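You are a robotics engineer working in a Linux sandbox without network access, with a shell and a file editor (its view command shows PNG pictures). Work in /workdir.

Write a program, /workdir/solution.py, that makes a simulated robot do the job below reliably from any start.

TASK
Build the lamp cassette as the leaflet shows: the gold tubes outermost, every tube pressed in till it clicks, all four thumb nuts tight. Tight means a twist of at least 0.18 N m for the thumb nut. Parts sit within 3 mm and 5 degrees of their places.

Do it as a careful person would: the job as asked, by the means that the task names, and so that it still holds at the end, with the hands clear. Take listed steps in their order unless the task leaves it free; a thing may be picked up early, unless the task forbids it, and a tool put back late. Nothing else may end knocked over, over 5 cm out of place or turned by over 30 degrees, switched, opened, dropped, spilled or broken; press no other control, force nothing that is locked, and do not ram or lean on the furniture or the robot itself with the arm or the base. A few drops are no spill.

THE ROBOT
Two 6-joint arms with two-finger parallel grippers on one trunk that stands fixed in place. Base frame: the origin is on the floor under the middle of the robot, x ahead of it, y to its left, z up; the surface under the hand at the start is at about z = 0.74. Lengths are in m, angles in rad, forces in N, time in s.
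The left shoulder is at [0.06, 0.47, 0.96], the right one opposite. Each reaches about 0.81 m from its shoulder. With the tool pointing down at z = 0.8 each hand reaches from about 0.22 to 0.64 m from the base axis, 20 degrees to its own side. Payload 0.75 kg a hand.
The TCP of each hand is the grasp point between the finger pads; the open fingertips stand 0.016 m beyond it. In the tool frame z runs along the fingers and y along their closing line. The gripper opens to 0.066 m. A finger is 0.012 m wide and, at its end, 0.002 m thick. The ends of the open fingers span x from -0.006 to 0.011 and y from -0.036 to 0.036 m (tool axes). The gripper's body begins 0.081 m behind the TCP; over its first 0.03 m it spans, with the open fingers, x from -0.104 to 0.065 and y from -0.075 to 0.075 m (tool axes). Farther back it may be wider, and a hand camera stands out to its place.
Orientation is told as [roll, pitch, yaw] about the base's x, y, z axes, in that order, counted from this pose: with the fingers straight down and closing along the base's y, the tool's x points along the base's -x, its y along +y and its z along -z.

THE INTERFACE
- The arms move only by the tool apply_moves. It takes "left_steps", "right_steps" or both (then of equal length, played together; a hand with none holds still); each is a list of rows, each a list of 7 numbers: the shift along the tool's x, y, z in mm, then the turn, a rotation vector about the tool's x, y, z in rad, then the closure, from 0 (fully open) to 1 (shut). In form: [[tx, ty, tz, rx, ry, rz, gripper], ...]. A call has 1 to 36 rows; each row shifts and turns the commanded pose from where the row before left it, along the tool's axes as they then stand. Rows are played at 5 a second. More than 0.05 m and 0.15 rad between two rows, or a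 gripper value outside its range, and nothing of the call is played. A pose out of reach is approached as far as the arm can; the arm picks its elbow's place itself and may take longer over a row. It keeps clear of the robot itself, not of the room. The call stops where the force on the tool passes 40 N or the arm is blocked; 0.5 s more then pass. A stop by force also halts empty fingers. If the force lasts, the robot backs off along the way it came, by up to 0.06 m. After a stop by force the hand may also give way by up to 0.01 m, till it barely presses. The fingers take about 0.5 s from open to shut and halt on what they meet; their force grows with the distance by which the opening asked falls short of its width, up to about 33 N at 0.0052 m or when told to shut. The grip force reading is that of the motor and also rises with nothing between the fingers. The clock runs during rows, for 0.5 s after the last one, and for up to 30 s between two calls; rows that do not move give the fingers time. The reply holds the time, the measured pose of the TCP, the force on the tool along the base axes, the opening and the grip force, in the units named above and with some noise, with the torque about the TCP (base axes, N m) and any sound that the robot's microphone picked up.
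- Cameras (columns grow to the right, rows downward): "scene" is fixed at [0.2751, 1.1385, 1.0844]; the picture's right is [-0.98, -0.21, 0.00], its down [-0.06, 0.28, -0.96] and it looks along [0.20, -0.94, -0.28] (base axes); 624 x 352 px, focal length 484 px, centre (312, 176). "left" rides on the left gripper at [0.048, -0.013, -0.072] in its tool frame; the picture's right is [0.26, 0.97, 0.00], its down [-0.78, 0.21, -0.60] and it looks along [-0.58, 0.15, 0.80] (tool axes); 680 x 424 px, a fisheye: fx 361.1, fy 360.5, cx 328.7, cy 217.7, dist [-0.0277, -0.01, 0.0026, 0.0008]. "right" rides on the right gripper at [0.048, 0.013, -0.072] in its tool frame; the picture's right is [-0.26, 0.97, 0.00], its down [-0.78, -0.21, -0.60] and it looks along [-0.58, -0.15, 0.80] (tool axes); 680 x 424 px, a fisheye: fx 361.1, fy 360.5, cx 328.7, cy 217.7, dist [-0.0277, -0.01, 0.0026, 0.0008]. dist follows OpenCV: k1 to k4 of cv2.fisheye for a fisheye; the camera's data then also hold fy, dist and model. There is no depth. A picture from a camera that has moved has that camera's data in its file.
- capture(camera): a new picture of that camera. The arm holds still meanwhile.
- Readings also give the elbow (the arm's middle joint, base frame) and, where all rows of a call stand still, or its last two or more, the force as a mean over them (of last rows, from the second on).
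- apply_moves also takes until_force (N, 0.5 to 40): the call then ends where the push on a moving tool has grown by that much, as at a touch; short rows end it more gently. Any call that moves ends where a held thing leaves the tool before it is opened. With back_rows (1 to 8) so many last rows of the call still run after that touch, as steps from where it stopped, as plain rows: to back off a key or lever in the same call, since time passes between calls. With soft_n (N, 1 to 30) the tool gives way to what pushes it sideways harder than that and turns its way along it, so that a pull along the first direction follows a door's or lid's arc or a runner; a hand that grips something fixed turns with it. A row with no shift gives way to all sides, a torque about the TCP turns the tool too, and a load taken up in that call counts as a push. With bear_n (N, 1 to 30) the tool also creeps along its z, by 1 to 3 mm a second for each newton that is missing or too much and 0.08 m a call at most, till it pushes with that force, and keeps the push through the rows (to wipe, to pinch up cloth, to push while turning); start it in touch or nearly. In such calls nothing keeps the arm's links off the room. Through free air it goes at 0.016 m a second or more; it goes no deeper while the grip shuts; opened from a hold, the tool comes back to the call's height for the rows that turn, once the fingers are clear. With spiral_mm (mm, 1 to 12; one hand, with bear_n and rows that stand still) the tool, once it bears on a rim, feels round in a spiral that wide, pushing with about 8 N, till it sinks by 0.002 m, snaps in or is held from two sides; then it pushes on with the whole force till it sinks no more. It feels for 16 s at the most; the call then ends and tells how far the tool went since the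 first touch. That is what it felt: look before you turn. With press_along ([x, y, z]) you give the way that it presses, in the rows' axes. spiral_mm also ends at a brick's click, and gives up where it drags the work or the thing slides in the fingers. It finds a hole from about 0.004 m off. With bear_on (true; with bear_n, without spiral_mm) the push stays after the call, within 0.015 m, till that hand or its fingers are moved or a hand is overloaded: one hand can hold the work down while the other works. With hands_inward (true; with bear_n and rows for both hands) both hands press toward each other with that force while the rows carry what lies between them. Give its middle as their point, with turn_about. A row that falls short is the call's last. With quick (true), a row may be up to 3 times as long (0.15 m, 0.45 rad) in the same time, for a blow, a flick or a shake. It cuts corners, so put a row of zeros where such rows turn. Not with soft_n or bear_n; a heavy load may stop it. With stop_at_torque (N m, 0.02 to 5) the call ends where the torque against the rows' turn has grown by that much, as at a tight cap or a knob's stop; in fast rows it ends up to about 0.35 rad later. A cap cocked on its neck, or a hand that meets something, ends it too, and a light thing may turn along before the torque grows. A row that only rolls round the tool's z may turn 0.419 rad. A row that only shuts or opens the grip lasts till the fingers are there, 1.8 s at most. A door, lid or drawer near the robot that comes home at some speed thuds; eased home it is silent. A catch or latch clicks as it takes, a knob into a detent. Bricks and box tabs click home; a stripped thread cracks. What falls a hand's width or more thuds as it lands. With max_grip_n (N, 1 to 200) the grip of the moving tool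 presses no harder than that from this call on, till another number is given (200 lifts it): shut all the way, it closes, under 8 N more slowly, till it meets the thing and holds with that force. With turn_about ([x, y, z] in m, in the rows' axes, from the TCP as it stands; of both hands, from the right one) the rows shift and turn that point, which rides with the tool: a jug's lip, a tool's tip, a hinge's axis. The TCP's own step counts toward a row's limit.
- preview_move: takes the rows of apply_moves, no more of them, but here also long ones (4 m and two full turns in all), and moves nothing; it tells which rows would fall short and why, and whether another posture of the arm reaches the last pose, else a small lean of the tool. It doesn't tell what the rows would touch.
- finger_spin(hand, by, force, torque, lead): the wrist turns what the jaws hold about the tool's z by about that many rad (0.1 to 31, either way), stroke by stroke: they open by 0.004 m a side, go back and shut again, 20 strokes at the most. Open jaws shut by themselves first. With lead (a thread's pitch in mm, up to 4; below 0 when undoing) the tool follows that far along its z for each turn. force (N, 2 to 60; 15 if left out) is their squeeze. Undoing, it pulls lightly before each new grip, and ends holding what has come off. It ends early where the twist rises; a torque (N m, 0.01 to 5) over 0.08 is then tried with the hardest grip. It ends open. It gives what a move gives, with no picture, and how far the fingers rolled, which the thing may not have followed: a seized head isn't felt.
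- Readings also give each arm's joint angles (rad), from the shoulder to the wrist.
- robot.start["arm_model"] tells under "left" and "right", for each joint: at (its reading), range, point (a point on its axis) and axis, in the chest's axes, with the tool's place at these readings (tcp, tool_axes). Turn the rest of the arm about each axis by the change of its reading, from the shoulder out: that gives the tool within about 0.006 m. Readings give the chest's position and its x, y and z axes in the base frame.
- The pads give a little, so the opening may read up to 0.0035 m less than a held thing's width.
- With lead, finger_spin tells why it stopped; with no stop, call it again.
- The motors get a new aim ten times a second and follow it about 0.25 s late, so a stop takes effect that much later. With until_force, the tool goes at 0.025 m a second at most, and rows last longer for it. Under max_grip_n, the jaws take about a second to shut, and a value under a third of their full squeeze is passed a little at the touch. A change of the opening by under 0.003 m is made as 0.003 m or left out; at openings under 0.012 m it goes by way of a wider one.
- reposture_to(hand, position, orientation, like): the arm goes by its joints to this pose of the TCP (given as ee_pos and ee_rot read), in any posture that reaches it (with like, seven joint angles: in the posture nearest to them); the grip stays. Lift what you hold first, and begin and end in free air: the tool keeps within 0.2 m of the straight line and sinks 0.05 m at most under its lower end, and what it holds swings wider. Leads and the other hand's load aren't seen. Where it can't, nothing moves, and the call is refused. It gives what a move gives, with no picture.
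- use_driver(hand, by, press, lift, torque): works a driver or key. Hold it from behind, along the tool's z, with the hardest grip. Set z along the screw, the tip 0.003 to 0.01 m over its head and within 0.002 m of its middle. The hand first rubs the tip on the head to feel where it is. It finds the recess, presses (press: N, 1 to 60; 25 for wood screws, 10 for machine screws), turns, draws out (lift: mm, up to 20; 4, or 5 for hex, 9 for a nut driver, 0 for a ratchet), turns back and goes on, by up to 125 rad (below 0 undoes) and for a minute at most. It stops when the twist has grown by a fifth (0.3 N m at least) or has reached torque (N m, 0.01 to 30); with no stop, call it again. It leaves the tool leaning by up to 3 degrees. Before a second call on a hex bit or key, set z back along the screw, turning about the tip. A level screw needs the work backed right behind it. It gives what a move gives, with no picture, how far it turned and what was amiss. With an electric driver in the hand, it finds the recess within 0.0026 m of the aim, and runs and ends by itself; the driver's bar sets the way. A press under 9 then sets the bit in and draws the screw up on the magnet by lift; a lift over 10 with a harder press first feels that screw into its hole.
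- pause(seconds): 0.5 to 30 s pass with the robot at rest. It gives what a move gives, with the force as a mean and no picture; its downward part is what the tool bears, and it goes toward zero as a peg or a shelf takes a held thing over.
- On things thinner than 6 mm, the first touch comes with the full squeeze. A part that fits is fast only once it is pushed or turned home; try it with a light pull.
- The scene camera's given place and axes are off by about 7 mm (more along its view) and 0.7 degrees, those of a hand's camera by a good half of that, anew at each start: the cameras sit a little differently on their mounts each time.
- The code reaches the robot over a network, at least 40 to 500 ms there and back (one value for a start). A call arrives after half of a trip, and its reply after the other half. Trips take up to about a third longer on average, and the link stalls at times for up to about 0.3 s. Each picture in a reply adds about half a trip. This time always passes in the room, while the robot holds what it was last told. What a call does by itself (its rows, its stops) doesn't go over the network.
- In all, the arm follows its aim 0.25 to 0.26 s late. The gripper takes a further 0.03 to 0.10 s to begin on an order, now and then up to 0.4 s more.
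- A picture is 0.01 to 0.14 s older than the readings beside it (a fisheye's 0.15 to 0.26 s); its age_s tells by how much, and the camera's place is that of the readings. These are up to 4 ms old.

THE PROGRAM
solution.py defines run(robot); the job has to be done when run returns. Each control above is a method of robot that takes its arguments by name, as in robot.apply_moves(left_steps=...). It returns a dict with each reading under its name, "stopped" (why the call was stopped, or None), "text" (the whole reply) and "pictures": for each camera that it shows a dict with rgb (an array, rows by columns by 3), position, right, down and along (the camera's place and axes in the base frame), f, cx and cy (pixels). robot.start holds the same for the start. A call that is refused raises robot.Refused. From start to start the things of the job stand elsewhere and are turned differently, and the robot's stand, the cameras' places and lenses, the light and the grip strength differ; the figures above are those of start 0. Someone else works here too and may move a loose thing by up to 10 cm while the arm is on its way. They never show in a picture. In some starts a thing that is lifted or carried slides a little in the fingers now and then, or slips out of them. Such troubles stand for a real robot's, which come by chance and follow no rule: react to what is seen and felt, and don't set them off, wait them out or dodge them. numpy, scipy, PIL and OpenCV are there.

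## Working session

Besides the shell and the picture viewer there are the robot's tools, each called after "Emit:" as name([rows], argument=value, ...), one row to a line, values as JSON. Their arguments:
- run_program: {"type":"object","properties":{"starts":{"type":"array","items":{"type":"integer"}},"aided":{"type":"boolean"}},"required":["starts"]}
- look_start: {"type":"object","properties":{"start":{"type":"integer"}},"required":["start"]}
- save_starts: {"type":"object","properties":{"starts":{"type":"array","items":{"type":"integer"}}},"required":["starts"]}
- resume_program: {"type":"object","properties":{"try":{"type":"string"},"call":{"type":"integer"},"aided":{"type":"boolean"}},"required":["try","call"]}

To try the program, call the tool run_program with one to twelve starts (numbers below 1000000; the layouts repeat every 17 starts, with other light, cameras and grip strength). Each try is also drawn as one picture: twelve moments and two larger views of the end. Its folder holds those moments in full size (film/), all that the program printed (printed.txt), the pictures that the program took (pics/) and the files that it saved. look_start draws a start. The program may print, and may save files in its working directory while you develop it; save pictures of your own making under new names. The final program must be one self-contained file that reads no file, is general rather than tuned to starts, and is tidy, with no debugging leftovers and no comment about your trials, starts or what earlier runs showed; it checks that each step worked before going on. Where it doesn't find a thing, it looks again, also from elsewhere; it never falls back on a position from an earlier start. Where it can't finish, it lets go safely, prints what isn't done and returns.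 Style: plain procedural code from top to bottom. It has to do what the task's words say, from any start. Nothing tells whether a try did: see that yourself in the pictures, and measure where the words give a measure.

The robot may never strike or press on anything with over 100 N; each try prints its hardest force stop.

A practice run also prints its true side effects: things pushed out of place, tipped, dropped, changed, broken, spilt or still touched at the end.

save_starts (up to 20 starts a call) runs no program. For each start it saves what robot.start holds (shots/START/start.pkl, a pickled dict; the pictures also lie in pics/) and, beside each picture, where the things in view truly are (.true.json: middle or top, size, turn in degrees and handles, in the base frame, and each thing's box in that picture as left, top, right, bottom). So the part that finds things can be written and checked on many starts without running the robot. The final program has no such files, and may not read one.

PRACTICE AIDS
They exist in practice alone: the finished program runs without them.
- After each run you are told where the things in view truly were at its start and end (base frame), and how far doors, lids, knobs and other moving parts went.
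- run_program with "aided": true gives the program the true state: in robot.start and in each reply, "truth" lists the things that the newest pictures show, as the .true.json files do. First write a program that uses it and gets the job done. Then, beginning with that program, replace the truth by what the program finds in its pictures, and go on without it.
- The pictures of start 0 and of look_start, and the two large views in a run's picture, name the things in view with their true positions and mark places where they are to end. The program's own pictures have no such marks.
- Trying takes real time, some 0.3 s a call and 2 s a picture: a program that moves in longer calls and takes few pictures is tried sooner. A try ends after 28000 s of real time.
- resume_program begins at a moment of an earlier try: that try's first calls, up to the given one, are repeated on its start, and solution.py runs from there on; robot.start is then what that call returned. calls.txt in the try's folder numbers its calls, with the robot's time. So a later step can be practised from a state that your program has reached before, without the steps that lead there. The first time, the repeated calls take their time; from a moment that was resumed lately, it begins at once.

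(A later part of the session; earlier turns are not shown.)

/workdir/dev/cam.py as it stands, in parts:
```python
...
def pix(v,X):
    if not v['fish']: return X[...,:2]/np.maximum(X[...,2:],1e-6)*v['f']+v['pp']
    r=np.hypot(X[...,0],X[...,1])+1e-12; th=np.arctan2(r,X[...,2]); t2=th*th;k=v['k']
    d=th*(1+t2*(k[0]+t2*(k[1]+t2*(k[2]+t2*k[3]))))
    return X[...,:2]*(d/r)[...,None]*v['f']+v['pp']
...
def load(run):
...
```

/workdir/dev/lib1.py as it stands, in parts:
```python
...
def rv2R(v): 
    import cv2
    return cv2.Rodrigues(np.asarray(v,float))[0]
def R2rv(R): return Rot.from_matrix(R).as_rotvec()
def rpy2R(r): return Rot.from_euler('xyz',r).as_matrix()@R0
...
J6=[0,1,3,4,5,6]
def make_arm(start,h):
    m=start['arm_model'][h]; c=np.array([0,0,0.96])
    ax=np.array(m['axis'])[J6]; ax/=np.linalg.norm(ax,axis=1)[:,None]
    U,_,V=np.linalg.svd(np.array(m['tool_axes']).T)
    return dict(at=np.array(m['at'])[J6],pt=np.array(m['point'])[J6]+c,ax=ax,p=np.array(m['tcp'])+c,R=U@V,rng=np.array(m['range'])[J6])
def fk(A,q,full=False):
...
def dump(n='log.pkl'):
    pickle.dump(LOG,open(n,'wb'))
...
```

```bash
cd /workdir; cat > dev/fit.py <<'E'
import numpy as np, cv2
from cam import *
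def box(x0,x1,y0,y1,z0,z1): return np.array([[min(x0,x1),min(y0,y1),z0],[max(x0,x1),max(y0,y1),z1]],float)/1000
def inside(P,B): return ((P[:,None]>B[None,:,0])&(P[:,None]<B[None,:,1])).all(2).any(1)
def box_samples(B,step=0.004):
    out=[]
    for bi,b in enumerate(B):
        for ax in range(3):
            a1,a2=(ax+1)%3,(ax+2)%3
            Ln=b[1,ax]-b[0,ax]; n=int(max(1,round(Ln/step))) if Ln>0.0035 else 0
            for s1 in(0,1):
                for s2 in(0,1):
                    for t in (np.arange(n)+.5)/max(n,1):
                        w=np.zeros(3);w[ax]=t;w[a1]=s1;w[a2]=s2
                        out.append([bi,ax,*w])
    out=np.array(out);bi=out[:,0].astype(int);ax=out[:,1].astype(int);w=out[:,2:]
    P=B[bi,0]+w*(B[bi,1]-B[bi,0]);E=np.eye(3);cnt=0
    for s1 in(-1,1):
        for s2 in(-1,1):
            Q=P+3e-4*(s1*E[(ax+1)%3]+s2*E[(ax+2)%3]); cnt=cnt+(inside(Q,B)|(Q[:,2]<0))
    k=(cnt==1)|(cnt==3)
    return bi[k],w[k],E[ax[k]]
def hidden(c,P,B,eps=2e-4):
    d=P-c;d[np.abs(d)<1e-9]=1e-9
    t0=(B[None,:,0]+eps-c)/d[:,None];t1=(B[None,:,1]-eps-c)/d[:,None]
    tn=np.minimum(t0,t1).max(2);tf=np.maximum(t0,t1).min(2)
    return ((tn<tf)&(tn<1)&(tf>0)).any(1)
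def cyl_samples(C,c,ns=None):
    # C: (a,b,r) ends and radius -> silhouette lines and rims
    P=[];D=[];ok=[]
    for a,b,r,n in C:
        u=(b-a)/np.linalg.norm(b-a);w=c-a-u*((c-a)@u);dist=np.linalg.norm(w);w/=dist;s=np.cross(u,w)
        co=min(r/dist,1);si=np.sqrt(1-co*co)
        for sg in(-1,1):
            for t in (np.arange(n)+.5)/n: P.append(a+(b-a)*t+r*(co*w+sg*si*s));D.append(u);ok.append(True)
        for e,sg in((a,-1),(b,1)):
            for an in np.arange(12)*np.pi/6:
                nn=np.cos(an)*w+np.sin(an)*s
                P.append(e+r*nn);D.append(np.cross(u,nn));ok.append(sg*(c-e)@u>0 or np.cos(an)>0.3)
    return np.array(P).reshape(-1,3),np.array(D).reshape(-1,3),np.array(ok,bool)
def cyl_hidden(c,P,C,eps=2e-4):
    h=np.zeros(len(P),bool);d=P-c
    for a,b,r,n in C:
        L=np.linalg.norm(b-a);u=(b-a)/L;o=c-a;ou=o@u;du=d@u;du[np.abs(du)<1e-9]=1e-9
        op=o-ou*u;dp=d-du[:,None]*u
        A=(dp*dp).sum(1)+1e-15;Bq=dp@op;disc=Bq*Bq-A*(op@op-(r-eps)**2)
        sq=np.sqrt(np.maximum(disc,0));t0=(eps-ou)/du;t1=(L-eps-ou)/du
        tn=np.maximum((-Bq-sq)/A,np.minimum(t0,t1));tf=np.minimum((-Bq+sq)/A,np.maximum(t0,t1))
        h|=(disc>0)&(tn<tf)&(tn<1)&(tf>0)
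    return h
def prep(v):
    if 'img' not in v: v['img']=cv2.GaussianBlur(v['rgb'].astype(np.float32),(0,0),0.7)
def search(v,uv,n,R,sig):
    prep(v)
    s=np.arange(-R-1,R+1.01,0.5);t=np.c_[-n[:,1],n[:,0]];pr=0
    for o in(-1.5,0,1.5):
        m=(uv[:,None]+s[None,:,None]*n[:,None]+o*t[:,None]).astype(np.float32)
        pr=pr+cv2.remap(v['img'],m[...,0],m[...,1],cv2.INTER_LINEAR,borderMode=cv2.BORDER_REPLICATE)/3
    g=np.linalg.norm(pr[:,2:]-pr[:,:-2],axis=2);s=s[1:-1]
    pk=(g[:,1:-1]>=g[:,:-2])&(g[:,1:-1]>g[:,2:])
    sc=np.sqrt(g[:,1:-1])*pk*np.exp(-s[1:-1]**2/2/sig**2)*(g[:,1:-1]>4)
    j=sc.argmax(1)+1;i=np.arange(len(j));a,b,c=g[i,j-1],g[i,j],g[i,j+1]
    off=s[j]+0.5*np.clip(0.5*(a-c)/np.minimum(a-2*b+c,-1e-6),-1,1)
    return off,np.where(sc.max(1)>0,b,0)
def draw(v,uv,col=(0,255,0),sc=2,im=None):
    if im is None: im=cv2.resize((255*(v['rgb'][:,:,::-1]/255.)**0.7).astype(np.uint8),None,fx=sc,fy=sc,interpolation=cv2.INTER_CUBIC)
    for p in uv: cv2.circle(im,(int((p[0]+.5)*sc*16-8),int((p[1]+.5)*sc*16-8)),14,col,-1,cv2.LINE_AA,4)
    return im
def finger_mask(V):
    m=np.percentile(np.array([v['rgb'].max(2) for v in V]),85,axis=0)
    return cv2.dilate((m<75).astype(np.uint8),np.ones((7,7)))>0
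class Prob:
    """Joint fit of a parametric model and the camera poses (in the part's frame)."""
    def __init__(s,model,g,fixed,views,step=0.004):
        s.model,s.g,s.fixed,s.V,s.step=model,dict(g),fixed,views,step
    def points(s,g,c):
        B,C=s.model(g)
        P=B[s.bi,0]+s.w*(B[s.bi,1]-B[s.bi,0]) if len(B) else np.zeros((0,3))
        P2,D2,ok=cyl_samples(C,c)
        return np.vstack([P,P2]),np.vstack([s.D,D2]),np.r_[np.ones(len(P),bool),ok],B,C
    def iterate(s,R,sig,dims=True,only=None,prior=1):
        B,C=s.model(s.g)
        s.bi,s.w,s.D=box_samples(B,s.step) if len(B) else (np.zeros(0,int),np.zeros((0,3)),np.zeros((0,3)))
        free=[k for k in s.g if k not in s.fixed] if dims else []
        nf=len(free);Hs=np.eye(nf)*0.5;bs=np.zeros(nf);keep=[]
        for v in (only or s.V):
            Rc,c=v['Ro'],v['co']
            P,D,ok,B,C=s.points(s.g,c)
            X=(P-c)@Rc;uv=pix(v,X);t=pix(v,X+1e-4*D@Rc)-uv;ln=np.linalg.norm(t,axis=1)+1e-12;t/=ln[:,None];n=np.c_[-t[:,1],t[:,0]]
            ok&=(X[:,2]>0.01)&(uv[:,0]>3)&(uv[:,0]<676)&(uv[:,1]>3)&(uv[:,1]<420)&(ln*np.linalg.norm(X,axis=1)>1e-4*361*0.3)
            k=np.where(ok)[0];k=k[~v['mask'][uv[k,1].astype(int),uv[k,0].astype(int)]]
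            if len(B): k=k[~hidden(c,P[k],B)]
            k=k[~cyl_hidden(c,P[k],C)]
            v['uv']=uv[k]
            if len(k)<10: v['q']=(len(k),0,0);continue
            off,g=search(v,uv[k],n[k],R,sig)
            w=np.minimum(g/15,1)/(1+(off/(sig*0.5))**2)**2
            v['q']=(len(k),round(float(np.mean((np.abs(off)<1)&(g>0))),2),round(float(np.sqrt((w*off**2).sum()/w.sum())),2))
            Xk=X[k];Jx=np.stack([((pix(v,Xk+1e-6*e)-uv[k])*n[k]).sum(1)/1e-6 for e in np.eye(3)],1)
            Jw=Jx@Rc.T
            J=np.c_[-Jw,np.cross(Jw,P[k]-c)]
            Jd=np.zeros((len(k),nf))
            for j,nm in enumerate(free):
                g2=dict(s.g);g2[nm]+=0.01;Jd[:,j]=((s.points(g2,c)[0][k]-P[k])*Jw).sum(1)/0.01
            H=J.T@(w[:,None]*J)+prior*np.diag([1e4]*3+[1e3]*3)*sig**2;Hi=np.linalg.inv(H);b=J.T@(w*off);Hc=J.T@(w[:,None]*Jd)
            Hs+=Jd.T@(w[:,None]*Jd)-Hc.T@Hi@Hc;bs+=Jd.T@(w*off)-Hc.T@Hi@b;keep.append((v,Hi,b,Hc))
        d=np.linalg.solve(Hs,bs) if nf else np.zeros(0)
        for j,nm in enumerate(free): s.g[nm]+=d[j]
        for v,Hi,b,Hc in keep:
            e=Hi@(b-Hc@d);v['co']=v['co']+e[:3];v['Ro']=rv2R(e[3:])@v['Ro']
def housing(g):
    globals().update(g);B=[box(-X0,X0,-Y0,Y0,0,ZF)];C=[]
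    for a in(-1,1):
        B+=[box(a*X0,a*X1,-Y1,Y1,0,H),box(-X0,X0,a*Y0,a*Y1,0,SH),box(-LX,LX,a*LY,a*LY1,SH,LH),box(a*RX,a*X0,-Y0,Y0,ZF,RH)]
        for b in(-1,1):
            B.append(box(a*PX,a*X0,b*Y0,b*Y1,SH,PH))
            C.append((np.array([a*SX,b*SY,H])/1000,np.array([a*SX,b*SY,ST])/1000,SR/1000,4))
            for i in range(6):
                y=(i-2.5)*CP;B.append(box(a*CX0,a*CX1,y+b*CG,y+b*(CG+CT),RH,CH))
    return np.array(B),C
E
cat > dev/ba1.py <<'E'
import sys; sys.path.insert(0,'dev')
from fit import *
np.set_printoptions(precision=1,suppress=True,linewidth=200)
st,V=load('004_start15')
m=finger_mask(V[:60])
g={'X1': 125.0, 'X0': 97.6, 'Y1': 116.8, 'Y0': 108.7, 'H': 45.9, 'SX': 110.6, 'SY': 80.8, 'ST': 63.0, 'PX': 81.0, 'PH': 44.4, 'RX': 75.9, 'RH': 19.3, 'CX0': 80.0, 'CX1': 92.6, 'CH': 32.9, 'LX': 69.6, 'LH': 46, 'LY': 113.5,'LY1':117,'ZF':5,'SH':40,'SR':3,'CP':34,'CG':9.3,'CT':2}
Rh=rv2R([0,0,np.radians(-1)]);th=np.array([0.325,0.153,0.74])
V=V[:35]
for v in V:
    v['mask']=m;v['Ro']=Rh.T@rv2R(np.radians([1.5,-3.8,-6.6]))@v['R'];v['co']=Rh.T@(v['c']+[-0.002,-0.009,-0.007]-th)
pb=Prob(housing,g,['X1'],V)
rng=np.random.default_rng(0)
def settle(v):
    for R,sg in[(16,8)]*3+[(10,4)]*3+[(5,2)]*3+[(3,1.5)]: pb.iterate(R,sg,False,[v])
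for v in V:
    R1,c1=v['Ro'],v['co'];best=None
    for k in range(8):
        v['Ro']=rv2R(rng.normal(size=3)*0.015*(k>0))@R1;v['co']=c1+rng.normal(size=3)*0.004*(k>0);settle(v)
        if best is None or v['q'][1]>best[0][1]: best=(v['q'],v['Ro'],v['co'])
    v['q'],v['Ro'],v['co']=best
print([v['q'][1] for v in V])
pb.V=[v for v in V if v['q'][1]>0.4]
for R,sg in[(6,3)]*3+[(4,2)]*4+[(3,1.2)]*5: pb.iterate(R,sg)
print({k:round(float(x),1) for k,x in pb.g.items()});print([v['q'][1] for v in V])
pickle.dump((pb.g,[(v['Ro'],v['co'],v['q']) for v in V]),open('d/hfit.pkl','wb'))
cv2.imwrite('v/a.png',np.vstack([draw(V[i],V[i]['uv'])[::-1,::-1] for i in(24,29)]))
E
time python3 dev/ba1.py
```

```text
[0.62, 0.61, 0.66, 0.42, 0.55, 0.57, 0.68, 0.45, 0.7, 0.63, 0.63, 0.59, 0.47, 0.62, 0.63, 0.58, 0.46, 0.48, 0.46, 0.5, 0.46, 0.41, 0.53, 0.58, 0.53, 0.54, 0.37, 0.63, 0.59, 0.63, 0.47, 0.45, 0.43, 0.46, 0.43]
{'X1': 125.0, 'X0': 96.9, 'Y1': 117.1, 'Y0': 108.7, 'H': 46.3, 'SX': 109.7, 'SY': 79.9, 'ST': 63.4, 'PX': 80.3, 'PH': 43.8, 'RX': 74.4, 'RH': 19.3, 'CX0': 78.2, 'CX1': 91.3, 'CH': 33.3, 'LX': 68.3, 'LH': 47.7, 'LY': 113.6, 'LY1': 116.5, 'ZF': 6.8, 'SH': 38.8, 'SR': 2.4, 'CP': 34.0, 'CG': 9.3, 'CT': 1.8}
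[0.76, 0.79, 0.77, 0.5, 0.77, 0.8, 0.8, 0.44, 0.77, 0.75, 0.77, 0.78, 0.51, 0.78, 0.8, 0.75, 0.68, 0.74, 0.49, 0.76, 0.43, 0.72, 0.65, 0.65, 0.56, 0.61, 0.37, 0.65, 0.65, 0.57, 0.45, 0.47, 0.63, 0.58, 0.66]
real	2m21.949s
user	2m20.847s
sys	0m0.181s
```

View /workdir/v/a.png

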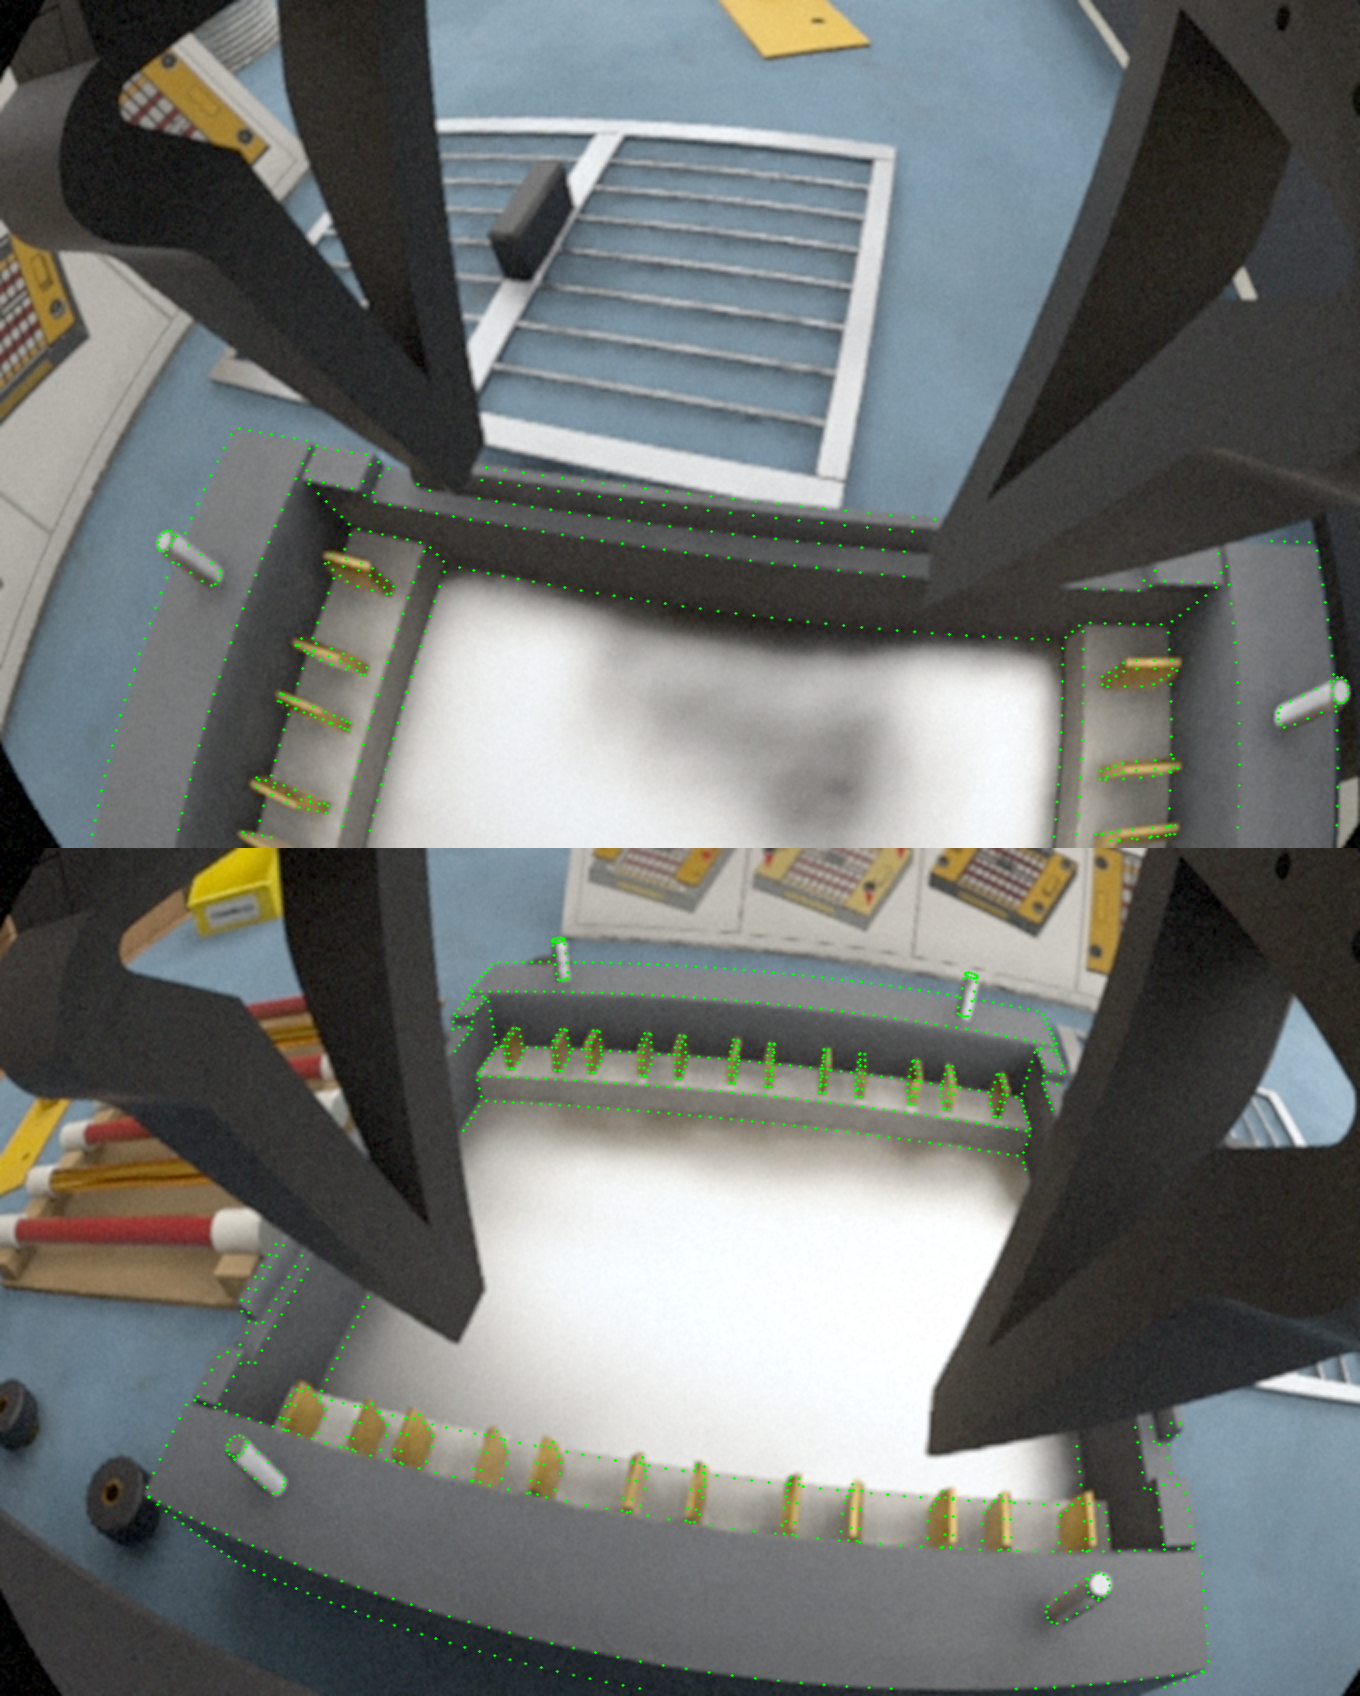

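```bash
cd /workdir; cat > dev/em.py <<'E'
import sys; sys.path.insert(0,'dev')
from fit import *
from scipy.optimize import least_squares
np.set_printoptions(precision=1,suppress=True,linewidth=200)
st,V=load('004_start15')
g,F=pickle.load(open('d/hfit.pkl','rb'))
h='left';A=make_arm(st,h)
Rh=rv2R([0,0,np.radians(-1)]);th=np.array([0.325,0.153,0.74])
D=[]
for i,(v,(Ro,co,q)) in enumerate(zip(V,F)):
    r=v['r'];p=np.array(r[h+'_ee_pos']);R=rpy2R(r[h+'_ee_rot']);qq=np.array(r[h+'_joint angles'])[J6]
    Rm=R.T@v['R'];cm=R.T@(v['c']-p)
    Rt=Rh@Ro@Rm.T;pt=Rh@co+th-Rt@cm
    _,_,J,P,W=fk(A,qq,True)
    dq=np.linalg.solve(J,np.r_[pt-p,R2rv(Rt@R.T)])
    print(i,'%.2f'%q[1],'dp',(pt-p)*1000,'drot',np.degrees(R2rv(Rt@R.T)),'tool',np.degrees(R2rv(R.T@Rt)),'dq',np.degrees(dq),'q',np.round(qq,1), (cm*1000 if i<3 else ''))
E
python3 dev/em.py
```

```text
0 0.76 dp [-6.3 -0.6 -5.7] drot [ 0.5 -6.7 -3.5] tool [-1.5 -6.7  3.2] dq [ 3.  -3.9  6.  -5.8 -6.  -2.6] q [0.8 0.4 1.  0.2 1.9 0.8] [ 48.9 -13.1 -72.7]
1 0.79 dp [ 3.1 -8.  -4.2] drot [ 1.6 -5.6 -5.6] tool [-1.6 -5.7  5.4] dq [ 3.1  0.6  0.  -5.8 -2.5 -0.7] q [ 1.   0.2  1.7 -0.   1.3  1. ] [ 48.8 -12.7 -73. ]
2 0.77 dp [-1.3 -8.9 -7. ] drot [ 1.3 -5.5 -3.2] tool [-5.6 -2.9  1.6] dq [ 3.2 -0.5  1.6 -5.5 -3.4 -1. ] q [0.9 0.5 1.  0.  2.  0.1] [ 49.1 -12.9 -72.8]
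3 0.50 dp [  8.4 -13.7   3. ] drot [ 2.2 -3.4 -5.3] tool [-4.1 -0.9  5.2] dq [ 2.5  2.4 -3.8 -4.3  1.  -1.5] q [ 0.9  0.1  1.8 -0.   1.3  0.1] 
4 0.77 dp [-2.7 -6.5 -3.2] drot [ 0.8 -5.6 -4. ] tool [-6.5  0.7  2.1] dq [ 3.3 -1.5  3.  -5.2 -4.  -0.4] q [ 1.   0.4  1.1 -0.2  1.9 -0.6] 
5 0.80 dp [ 0.5 -9.9 -2.5] drot [ 2.6 -5.5 -5.3] tool [-5.6  2.6  5.2] dq [ 4.   0.4 -0.  -6.1 -2.1  0.6] q [ 0.8  0.1  1.8 -0.   1.3 -0.7] 
6 0.80 dp [  0.6 -10.9   0.1] drot [ 1.7 -5.  -4.4] tool [-3.8  4.6  3.4] dq [ 3.3  0.4  0.3 -5.2 -1.9 -0.6] q [ 1.1  0.2  1.4 -0.3  1.7 -1.3] 
7 0.44 dp [ -0.6 -13.   -7. ] drot [ 3.9 -4.8 -6.2] tool [-1.1  6.1  6.2] dq [ 4.4  1.5 -0.6 -6.4 -1.5  0.1] q [ 0.8  0.2  1.7 -0.   1.3 -1.5] 
8 0.77 dp [-4.8 -6.4 -5.9] drot [ 0.8 -6.  -3.7] tool [-6.7 -1.5  1.7] dq [ 3.5 -2.1  4.2 -5.5 -5.  -0.4] q [ 1.   0.4  1.  -0.1  2.  -0.3] 
9 0.75 dp [ 1.7 -9.9 -3.7] drot [ 2.2 -5.6 -5.4] tool [-6.1  0.1  5.2] dq [ 3.9  0.6 -0.  -6.  -2.4  0.4] q [ 0.9  0.1  1.8 -0.   1.3 -0.3] 
10 0.77 dp [-3.7 -4.2 -7.1] drot [ 0.8 -6.  -3.3] tool [-3.9 -5.3  2.2] dq [ 3.  -2.5  4.5 -5.7 -5.2 -1.9] q [0.9 0.5 1.  0.1 2.  0.5] 
11 0.78 dp [ 2.5 -9.  -4.6] drot [ 1.7 -5.8 -5.6] tool [-3.9 -4.8  5.4] dq [ 3.5  0.6  0.1 -6.  -2.7 -0.2] q [ 1.   0.2  1.7 -0.   1.3  0.6] 
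12 0.51 dp [-2.8  7.8 -1.9] drot [-1.1 -6.1 -4. ] tool [ 2.1 -5.2  4.8] dq [ 1.1 -4.8  6.7 -4.1 -6.1 -5. ] q [0.7 0.3 1.2 0.3 1.8 1.2] 
13 0.78 dp [ 3.6 -7.5 -3.7] drot [ 1.6 -5.4 -5.5] tool [ 0.6 -5.8  5.3] dq [ 2.8  0.6 -0.2 -5.6 -2.1 -1.1] q [ 1.   0.3  1.6 -0.   1.3  1.4] 
14 0.80 dp [ 0.4 -2.3 -7.5] drot [ 2.2 -5.8 -3.5] tool [ 2.  -5.4  4.2] dq [ 2.6 -0.9  1.7 -5.5 -3.2 -2. ] q [0.7 0.2 1.3 0.3 1.6 1.6] 
15 0.75 dp [ 1.7 -6.  -2.9] drot [ 1.5 -5.6 -5.3] tool [ 3.5 -4.6  5.3] dq [ 2.8 -0.1  0.7 -5.6 -2.6 -1.3] q [ 1.   0.3  1.5 -0.   1.3  1.9] 
16 0.68 dp [-8.4  0.9 -2.5] drot [ 2.  -7.5 -4.2] tool [ 6.1 -2.   6.1] dq [ 3.6 -3.5  4.6 -6.1 -5.2 -1.6] q [0.7 0.1 1.5 0.2 1.3 2.3] 
17 0.74 dp [ 2.4 -5.2 -2.8] drot [ 1.8 -5.1 -5. ] tool [ 5.2 -1.8  5. ] dq [ 2.4  0.   0.6 -5.3 -2.3 -1.5] q [ 0.9  0.4  1.4 -0.   1.4  2.5] 
18 0.49 dp [ 1.   3.  -3.5] drot [ 0.  -5.5 -4.3] tool [ 2.2 -4.3  5. ] dq [ 1.3 -2.3  3.1 -4.  -3.9 -4.4] q [0.7 0.3 1.3 0.3 1.7 1.4] 
19 0.76 dp [ 2.3 -6.9 -3. ] drot [ 1.6 -5.6 -5.5] tool [ 2.4 -5.3  5.4] dq [ 2.9  0.2  0.2 -5.7 -2.3 -1.2] q [ 1.   0.3  1.5 -0.   1.3  1.7] 
20 0.43 dp [  0.4 -12.1  -3.8] drot [ 2.6 -6.5 -6.7] tool [-2.5 -6.5  6.7] dq [ 4.  -0.5  1.8 -6.9 -5.   0.9] q [ 0.6  0.4  1.7 -0.   1.   0.6] 
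21 0.72 dp [ 0.2 -6.1 -3.6] drot [ 2.2 -6.7 -6.4] tool [-2.1 -6.7  6.4] dq [ 3.1 -1.1  2.7 -6.8 -5.1 -0.2] q [ 0.7  0.5  1.5 -0.   1.1  0.7] 
22 0.65 dp [ 0.8 -7.6 -3. ] drot [ 2.  -6.2 -5.8] tool [-1.9 -6.3  5.8] dq [ 2.8 -0.5  1.6 -6.3 -3.9 -0.8] q [ 0.8  0.7  1.2 -0.   1.2  0.8] 
23 0.65 dp [-2.4 -9.4 -3.6] drot [ 2.5 -8.  -5.3] tool [-7.5 -3.9  5.3] dq [ 3.7 -1.3  3.2 -8.  -5.4  0.9] q [ 0.8  0.7  1.1 -0.   1.3  0. ] 
24 0.56 dp [ 0.1 -9.6 -5.2] drot [ 0.8 -4.8 -6.3] tool [-5.1  0.9  6.1] dq [ 2.5  0.7 -0.2 -5.1 -2.4 -1.5] q [ 1.   0.6  1.4 -0.   1.1 -0.6] 
25 0.61 dp [ -0.1 -10.   -4.3] drot [-0.1 -4.3 -6.9] tool [-4.5 -0.2  6.7] dq [ 2.4  0.8 -0.4 -4.8 -2.2 -1.8] q [ 1.2  0.5  1.7 -0.   1.  -0.4] 
26 0.37 dp [ 0.  -2.8 -8.5] drot [-0.1 -1.9 -6.8] tool [-1.7  1.4  6.7] dq [ 1.1  0.8  0.6 -2.3 -2.4 -4.3] q [ 1.1  0.4  1.8 -0.   1.  -1.2] 
27 0.65 dp [  0.1 -10.7  -5.6] drot [ 0.4 -4.5 -7.1] tool [-4.7  0.4  6.9] dq [ 3.2  1.1 -0.4 -5.5 -2.5 -0.4] q [ 1.1  0.3  2.  -0.   0.9 -0.5] 
28 0.65 dp [  0.8 -11.   -3.5] drot [ 1.2 -4.  -7.3] tool [-4.2  1.2  7.2] dq [ 3.6  1.3 -0.9 -5.6 -1.6  0.3] q [ 1.   0.1  2.2 -0.   0.8 -0.6] 
29 0.57 dp [ 2.9 -9.9 -3.5] drot [ 0.8 -4.2 -7.1] tool [-0.7 -4.3  7. ] dq [ 2.6  1.3 -1.  -5.3 -1.5 -1.1] q [ 1.1  0.2  2.  -0.   0.9  1.1] 
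30 0.45 dp [ 6.9 -9.3 -5.5] drot [ 1.8 -2.7 -6.7] tool [ 0.5 -3.2  6.7] dq [ 1.6  1.9 -2.2 -3.5 -0.6 -3.6] q [ 0.7  0.5  1.5 -0.   1.1  1.4] 
31 0.47 dp [-0.  -3.2 -2.9] drot [ 2.3 -6.5 -7.7] tool [ 5.7 -4.1  7.5] dq [ 3.  -1.7  3.6 -6.7 -6.  -1. ] q [ 0.6  0.4  1.7 -0.   1.   1.9] 
32 0.63 dp [ 2.  -3.6 -3.2] drot [ 1.6 -4.3 -7.3] tool [ 4.4 -1.7  7.2] dq [ 2.6 -0.2  1.1 -5.3 -3.2 -1.3] q [ 0.7  0.2  2.1 -0.   0.9  2.3] 
33 0.58 dp [ 2.8 -8.6 -2.3] drot [ 1.9 -3.5 -7.3] tool [ 3.7 -1.9  7.2] dq [ 3.3  1.3 -1.2 -5.6 -0.7 -0.1] q [ 0.9  0.1  2.3 -0.   0.8  2.5] 
34 0.66 dp [ 2.6 -7.3 -3.5] drot [ 1.8 -4.5 -6.9] tool [ 2.9 -3.8  6.9] dq [ 2.6  0.7 -0.3 -5.5 -1.9 -1.2] q [ 0.9  0.4  1.8 -0.   1.   1.9] 
```

```bash
cd /workdir; python3 - <<'E'
s=open('dev/fit.py').read()
s=s.replace("""        s.bi,s.w,s.D=box_samples(B,s.step) if len(B) else (np.zeros(0,int),np.zeros((0,3)),np.zeros((0,3)))
""","""        if dims or not hasattr(s,'bi'): s.bi,s.w,s.D=box_samples(B,s.step) if len(B) else (np.zeros(0,int),np.zeros((0,3)),np.zeros((0,3)))
""")
s=s.replace("""    d=P-c;d[np.abs(d)<1e-9]=1e-9
    t0=(B[None,:,0]+eps-c)/d[:,None];t1=(B[None,:,1]-eps-c)/d[:,None]
    tn=np.minimum(t0,t1).max(2);tf=np.maximum(t0,t1).min(2)
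""","""    d=P-c;d[np.abs(d)<1e-9]=1e-9;inv=(1/d).astype(np.float32);lo=(B[:,0]+eps-c).astype(np.float32);hi=(B[:,1]-eps-c).astype(np.float32)
    tn=-1e9;tf=1e9
    for k in range(3):
        t0=inv[:,k,None]*lo[:,k];t1=inv[:,k,None]*hi[:,k]
        tn=np.maximum(tn,np.minimum(t0,t1));tf=np.minimum(tf,np.maximum(t0,t1))
""")
s=s.replace("""        for e,sg in((a,-1),(b,1)):
            for an in np.arange(12)*np.pi/6:
                nn=np.cos(an)*w+np.sin(an)*s
                P.append(e+r*nn);D.append(np.cross(u,nn));ok.append(sg*(c-e)@u>0 or np.cos(an)>0.3)
""","""        m=12 if r<0.006 else 24
        an=np.arange(m)*2*np.pi/m;cs,sn=np.cos(an)[:,None],np.sin(an)[:,None]
        for e,sg in((a,-1),(b,1)):
            P.extend(e+r*(cs*w+sn*s));D.extend(cs*s-sn*w);ok.extend((sg*(c-e)@u>0)|(cs[:,0]>0.3))
""")
open('dev/fit.py','w').write(s)
E
cat > dev/ba2.py <<'E'
import sys; sys.path.insert(0,'dev')
from fit import *
np.set_printoptions(precision=1,suppress=True,linewidth=200)
st,V=load('004_start15')
m=finger_mask(V[:60])
g=dict(X1=125,X0=97,Y1=117,Y0=109,H=46,SX=110,SY=80,ST=63,PX=80.5,PH=44,RX=75,RH=19,CX0=79,CX1=92,CH=33,LX=70,LH=45,LY=114,LY1=117,ZF=6,SH=39,SR=2.5,CP=34,CG=9.3,CT=1.8)
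Rh=rv2R([0,0,np.radians(-1)]);th=np.array([0.325,0.153,0.74])
V=V[:35];h='left';A=make_arm(st,h)
for v in V:
    r=v['r'];p=np.array(r[h+'_ee_pos']);R=rpy2R(r[h+'_ee_rot']);qq=np.array(r[h+'_joint angles'])[J6]
    Rm=R.T@v['R'];cm=R.T@(v['c']-p)
    pt,Rt=fk(A,qq+np.radians([3,0.5,0,-5.6,-2.3,-1]))
    v['mask']=m;v['Ro']=Rh.T@Rt@Rm;v['co']=Rh.T@(pt+Rt@cm-th)
pb=Prob(housing,g,['X1','LY1','Y1'],V)
rng=np.random.default_rng(0)
def settle(v):
    for R,sg in[(12,6)]*3+[(8,3.5)]*3+[(5,2)]*4+[(3,1.5)]*2: pb.iterate(R,sg,False,[v],prior=0.03)
for v in V:
    R1,c1=v['Ro'],v['co'];best=None
    for k in range(4):
        v['Ro']=rv2R(rng.normal(size=3)*0.012*(k>0))@R1;v['co']=c1+rng.normal(size=3)*0.003*(k>0);settle(v)
        if best is None or v['q'][1]>best[0][1]: best=(v['q'],v['Ro'],v['co'])
    v['q'],v['Ro'],v['co']=best
print([v['q'][1] for v in V])
pb.V=[v for v in V if v['q'][1]>0.45]
for R,sg in[(4,2)]*5+[(3,1.2)]*7: pb.iterate(R,sg,prior=0.01)
print({k:round(float(x),1) for k,x in pb.g.items()});print([v['q'][1] for v in V])
pickle.dump((pb.g,[(v['Ro'],v['co'],v['q']) for v in V]),open('d/hfit.pkl','wb'))
E
export OMP_NUM_THREADS=1; time python3 dev/ba2.py; python3 dev/em.py | cut -c1-170
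```

```text
[0.75, 0.74, 0.75, 0.73, 0.76, 0.76, 0.76, 0.71, 0.74, 0.76, 0.73, 0.74, 0.74, 0.74, 0.74, 0.73, 0.74, 0.64, 0.71, 0.75, 0.53, 0.41, 0.4, 0.55, 0.58, 0.67, 0.65, 0.67, 0.62, 0.61, 0.46, 0.4, 0.53, 0.62, 0.65]
{'X1': 125.0, 'X0': 96.9, 'Y1': 117.0, 'Y0': 109.1, 'H': 46.5, 'SX': 110.0, 'SY': 79.8, 'ST': 63.5, 'PX': 80.8, 'PH': 43.0, 'RX': 74.5, 'RH': 19.1, 'CX0': 78.4, 'CX1': 91.4, 'CH': 33.1, 'LX': 68.5, 'LH': 44.2, 'LY': 114.1, 'LY1': 117.0, 'ZF': 6.6, 'SH': 38.4, 'SR': 2.4, 'CP': 34.0, 'CG': 9.3, 'CT': 1.7}
[0.76, 0.77, 0.75, 0.74, 0.76, 0.81, 0.78, 0.75, 0.74, 0.74, 0.73, 0.77, 0.77, 0.78, 0.79, 0.75, 0.76, 0.72, 0.76, 0.76, 0.62, 0.41, 0.4, 0.56, 0.6, 0.62, 0.68, 0.62, 0.65, 0.54, 0.38, 0.4, 0.62, 0.61, 0.64]
0 0.76 dp [-3.  -3.9 -6.1] drot [ 1.2 -6.1 -3.3] tool [-2.1 -6.1  2.8] dq [ 3.  -2.1  3.3 -5.7 -4.3 -2. ] q [0.8 0.4 1.  0.2 1.9 0.8] [ 48.9 -13.1 -72.7]
1 0.77 dp [ 4.  -9.1 -3.5] drot [ 1.8 -5.3 -5.5] tool [-1.8 -5.4  5.3] dq [ 3.   1.  -0.7 -5.7 -1.8 -0.8] q [ 1.   0.2  1.7 -0.   1.3  1. ] [ 48.8 -12.7 -73. ]
2 0.75 dp [ -2.7 -11.8  -6.9] drot [ 1.8 -5.7 -3.1] tool [-6.  -2.7  1.4] dq [ 3.7  0.1  0.6 -5.8 -2.8 -0.4] q [0.9 0.5 1.  0.  2.  0.1] [ 49.1 -12.9 -72.8]
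3 0.74 dp [ 4.4 -7.5 -3. ] drot [ 1.5 -5.1 -5.7] tool [-4.8 -2.5  5.6] dq [ 2.8  0.5 -0.1 -5.3 -2.3 -1.1] q [ 0.9  0.1  1.8 -0.   1.3  0.1] 
4 0.76 dp [  0.7 -11.9  -2.5] drot [ 1.6 -4.9 -3.8] tool [-5.8  1.6  2.1] dq [ 3.2  0.9 -0.6 -5.2 -1.7 -0.7] q [ 1.   0.4  1.1 -0.2  1.9 -0.6] 
5 0.81 dp [ 1.3 -9.3 -2.5] drot [ 2.4 -5.2 -5.4] tool [-5.4  2.4  5.2] dq [ 3.7  0.4 -0.1 -5.8 -2.1  0.2] q [ 0.8  0.1  1.8 -0.   1.3 -0.7] 
6 0.78 dp [  2.9 -11.9   1.2] drot [ 1.9 -4.5 -4.4] tool [-3.4  4.4  3.6] dq [ 2.9  1.1 -0.8 -5.  -1.3 -1.2] q [ 1.1  0.2  1.4 -0.3  1.7 -1.3] 
7 0.75 dp [ 3.3 -7.  -2.8] drot [ 2.3 -4.4 -5.4] tool [-1.8  4.7  5.4] dq [ 2.7  0.5 -0.1 -5.  -1.9 -1.3] q [ 0.8  0.2  1.7 -0.   1.3 -1.5] 
8 0.74 dp [-2.1 -9.7 -4.7] drot [ 1.3 -5.4 -3.6] tool [-6.4 -0.8  1.7] dq [ 3.4 -0.4  1.4 -5.4 -3.1 -0.5] q [ 1.   0.4  1.  -0.1  2.  -0.3] 
9 0.74 dp [ 3.1 -8.4 -3. ] drot [ 1.9 -5.2 -5.6] tool [-5.7 -0.1  5.4] dq [ 3.3  0.5 -0.1 -5.5 -2.3 -0.5] q [ 0.9  0.1  1.8 -0.   1.3 -0.3] 
10 0.73 dp [ -2.9 -12.2  -8. ] drot [ 2.2 -5.9 -2.9] tool [-5.  -4.6  1.5] dq [ 3.9  0.1  0.5 -6.1 -2.8 -0.3] q [0.9 0.5 1.  0.1 2.  0.5] 
11 0.77 dp [ 4.1 -7.6 -3.1] drot [ 1.4 -5.3 -5.7] tool [-3.5 -4.4  5.6] dq [ 2.9  0.5 -0.1 -5.4 -2.3 -1.1] q [ 1.   0.2  1.7 -0.   1.3  0.6] 
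12 0.77 dp [-1.5 -4.8 -6.9] drot [ 2.  -6.  -3.3] tool [-0.5 -6.3  3.3] dq [ 3.1 -1.2  1.9 -5.9 -3.5 -1.7] q [0.7 0.3 1.2 0.3 1.8 1.2] 
13 0.78 dp [ 4.1 -8.4 -3.2] drot [ 1.7 -5.2 -5.5] tool [ 0.4 -5.6  5.3] dq [ 2.8  0.9 -0.7 -5.5 -1.7 -1.1] q [ 1.   0.3  1.6 -0.   1.3  1.4] 
14 0.79 dp [-0.5 -4.2 -7.1] drot [ 2.6 -5.9 -3.6] tool [ 1.9 -5.8  4.2] dq [ 3.1 -0.7  1.2 -5.9 -3.  -1.5] q [0.7 0.2 1.3 0.3 1.6 1.6] 
15 0.75 dp [ 1.7 -6.4 -2.7] drot [ 1.5 -5.6 -5.3] tool [ 3.5 -4.6  5.3] dq [ 2.8  0.   0.6 -5.6 -2.5 -1.3] q [ 1.   0.3  1.5 -0.   1.3  1.9] 
16 0.76 dp [-0.  -8.4 -4.5] drot [ 3.8 -5.9 -3.9] tool [ 4.6 -3.8  5.4] dq [ 3.9  0.4 -0.4 -6.7 -1.9 -0.1] q [0.7 0.1 1.5 0.2 1.3 2.3] 
17 0.72 dp [ 2.8 -6.7 -2.8] drot [ 2.1 -5.  -5. ] tool [ 5.1 -2.1  4.9] dq [ 2.6  0.5 -0.2 -5.4 -1.7 -1.3] q [ 0.9  0.4  1.4 -0.   1.4  2.5] 
18 0.76 dp [-1.7 -4.3 -7.1] drot [ 2.3 -6.1 -3.6] tool [ 1.1 -6.2  3.9] dq [ 3.2 -1.1  1.7 -5.9 -3.4 -1.6] q [0.7 0.3 1.3 0.3 1.7 1.4] 
19 0.76 dp [ 2.2 -7.1 -2.8] drot [ 1.7 -5.5 -5.4] tool [ 2.3 -5.3  5.4] dq [ 2.9  0.3  0.2 -5.7 -2.2 -1.1] q [ 1.   0.3  1.5 -0.   1.3  1.7] 
20 0.62 dp [ 0.9 -7.7 -3.6] drot [ 3.1 -6.  -6.5] tool [-3.1 -6.1  6.5] dq [ 3.5 -0.5  1.7 -7.1 -4.2  0.8] q [ 0.6  0.4  1.7 -0.   1.   0.6] 
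21 0.41 dp [ 6.1 -5.1 -5.3] drot [ 1.3 -1.5 -6.6] tool [-1.3 -1.6  6.6] dq [ 0.8  1.7 -1.8 -2.2 -0.2 -4.7] q [ 0.7  0.5  1.5 -0.   1.1  0.7] 
22 0.40 dp [-0.5 -9.   2.8] drot [ 0.3 -4.5 -6.5] tool [-0.3 -4.5  6.5] dq [ 2.1 -1.   1.2 -3.8 -3.1 -3.1] q [ 0.8  0.7  1.2 -0.   1.2  0.8] 
23 0.56 dp [-0.9 -7.2  0.9] drot [ 2.  -4.9 -5.7] tool [-4.9 -2.   5.7] dq [ 2.5 -0.4  0.6 -5.3 -2.  -1.6] q [ 0.8  0.7  1.1 -0.   1.3  0. ] 
24 0.60 dp [  0.6 -10.1  -5.1] drot [ 0.9 -4.6 -6.4] tool [-4.8  0.9  6.2] dq [ 2.4  0.9 -0.6 -4.9 -2.1 -1.8] q [ 1.   0.6  1.4 -0.   1.1 -0.6] 
25 0.62 dp [ -0.1 -10.4  -4.1] drot [-0.1 -4.2 -6.9] tool [-4.4 -0.1  6.8] dq [ 2.4  0.9 -0.6 -4.7 -2.1 -1.9] q [ 1.2  0.5  1.7 -0.   1.  -0.4] 
26 0.68 dp [-1.1 -9.8 -4.9] drot [-0.1 -4.2 -6.8] tool [-3.3  2.9  6.7] dq [ 2.6  0.8 -0.2 -4.7 -2.4 -1.5] q [ 1.1  0.4  1.8 -0.   1.  -1.2] 
27 0.62 dp [ -0.  -11.5  -6.1] drot [ 0.6 -4.6 -7.1] tool [-4.8  0.6  7. ] dq [ 3.3  1.3 -0.6 -5.7 -2.4 -0.1] q [ 1.1  0.3  2.  -0.   0.9 -0.5] 
28 0.65 dp [  0.9 -11.1  -4.1] drot [ 1.2 -4.  -7.4] tool [-4.2  1.2  7.3] dq [ 3.6  1.3 -0.8 -5.6 -1.8  0.2] q [ 1.   0.1  2.2 -0.   0.8 -0.6] 
29 0.54 dp [  3.  -10.2  -3.5] drot [ 0.9 -4.1 -7.1] tool [-0.8 -4.2  7. ] dq [ 2.6  1.4 -1.2 -5.3 -1.4 -1.1] q [ 1.1  0.2  2.  -0.   0.9  1.1] 
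30 0.38 dp [-0.1 -7.2  0.8] drot [-0.3 -5.3 -7.1] tool [ 3.7 -3.9  7.1] dq [ 2.  -1.8  3.  -3.7 -5.4 -3.3] q [ 0.7  0.5  1.5 -0.   1.1  1.4] 
31 0.40 dp [-1.6 -2.6 -1.8] drot [ 1.3 -3.1 -6.1] tool [ 2.7 -2.2  6.1] dq [ 1.8 -0.8  1.8 -3.5 -2.8 -2.4] q [ 0.6  0.4  1.7 -0.   1.   1.9] 
32 0.62 dp [ 2.  -4.1 -3. ] drot [ 2.  -4.2 -7.5] tool [ 4.4 -2.1  7.4] dq [ 2.8 -0.1  0.9 -5.6 -2.8 -1. ] q [ 0.7  0.2  2.1 -0.   0.9  2.3] 
33 0.61 dp [ 1.9 -6.5 -3.6] drot [ 1.2 -4.  -7.7] tool [ 4.1 -1.2  7.6] dq [ 3.2  0.7 -0.1 -5.6 -2.1 -0.6] q [ 0.9  0.1  2.3 -0.   0.8  2.5] 
34 0.64 dp [ 2.8 -7.6 -3.5] drot [ 1.8 -4.4 -6.8] tool [ 2.8 -3.8  6.8] dq [ 2.5  0.8 -0.5 -5.5 -1.7 -1.2] q [ 0.9  0.4  1.8 -0.   1.   1.9] 
real	0m18.630s
user	0m18.405s
sys	0m0.193s
```

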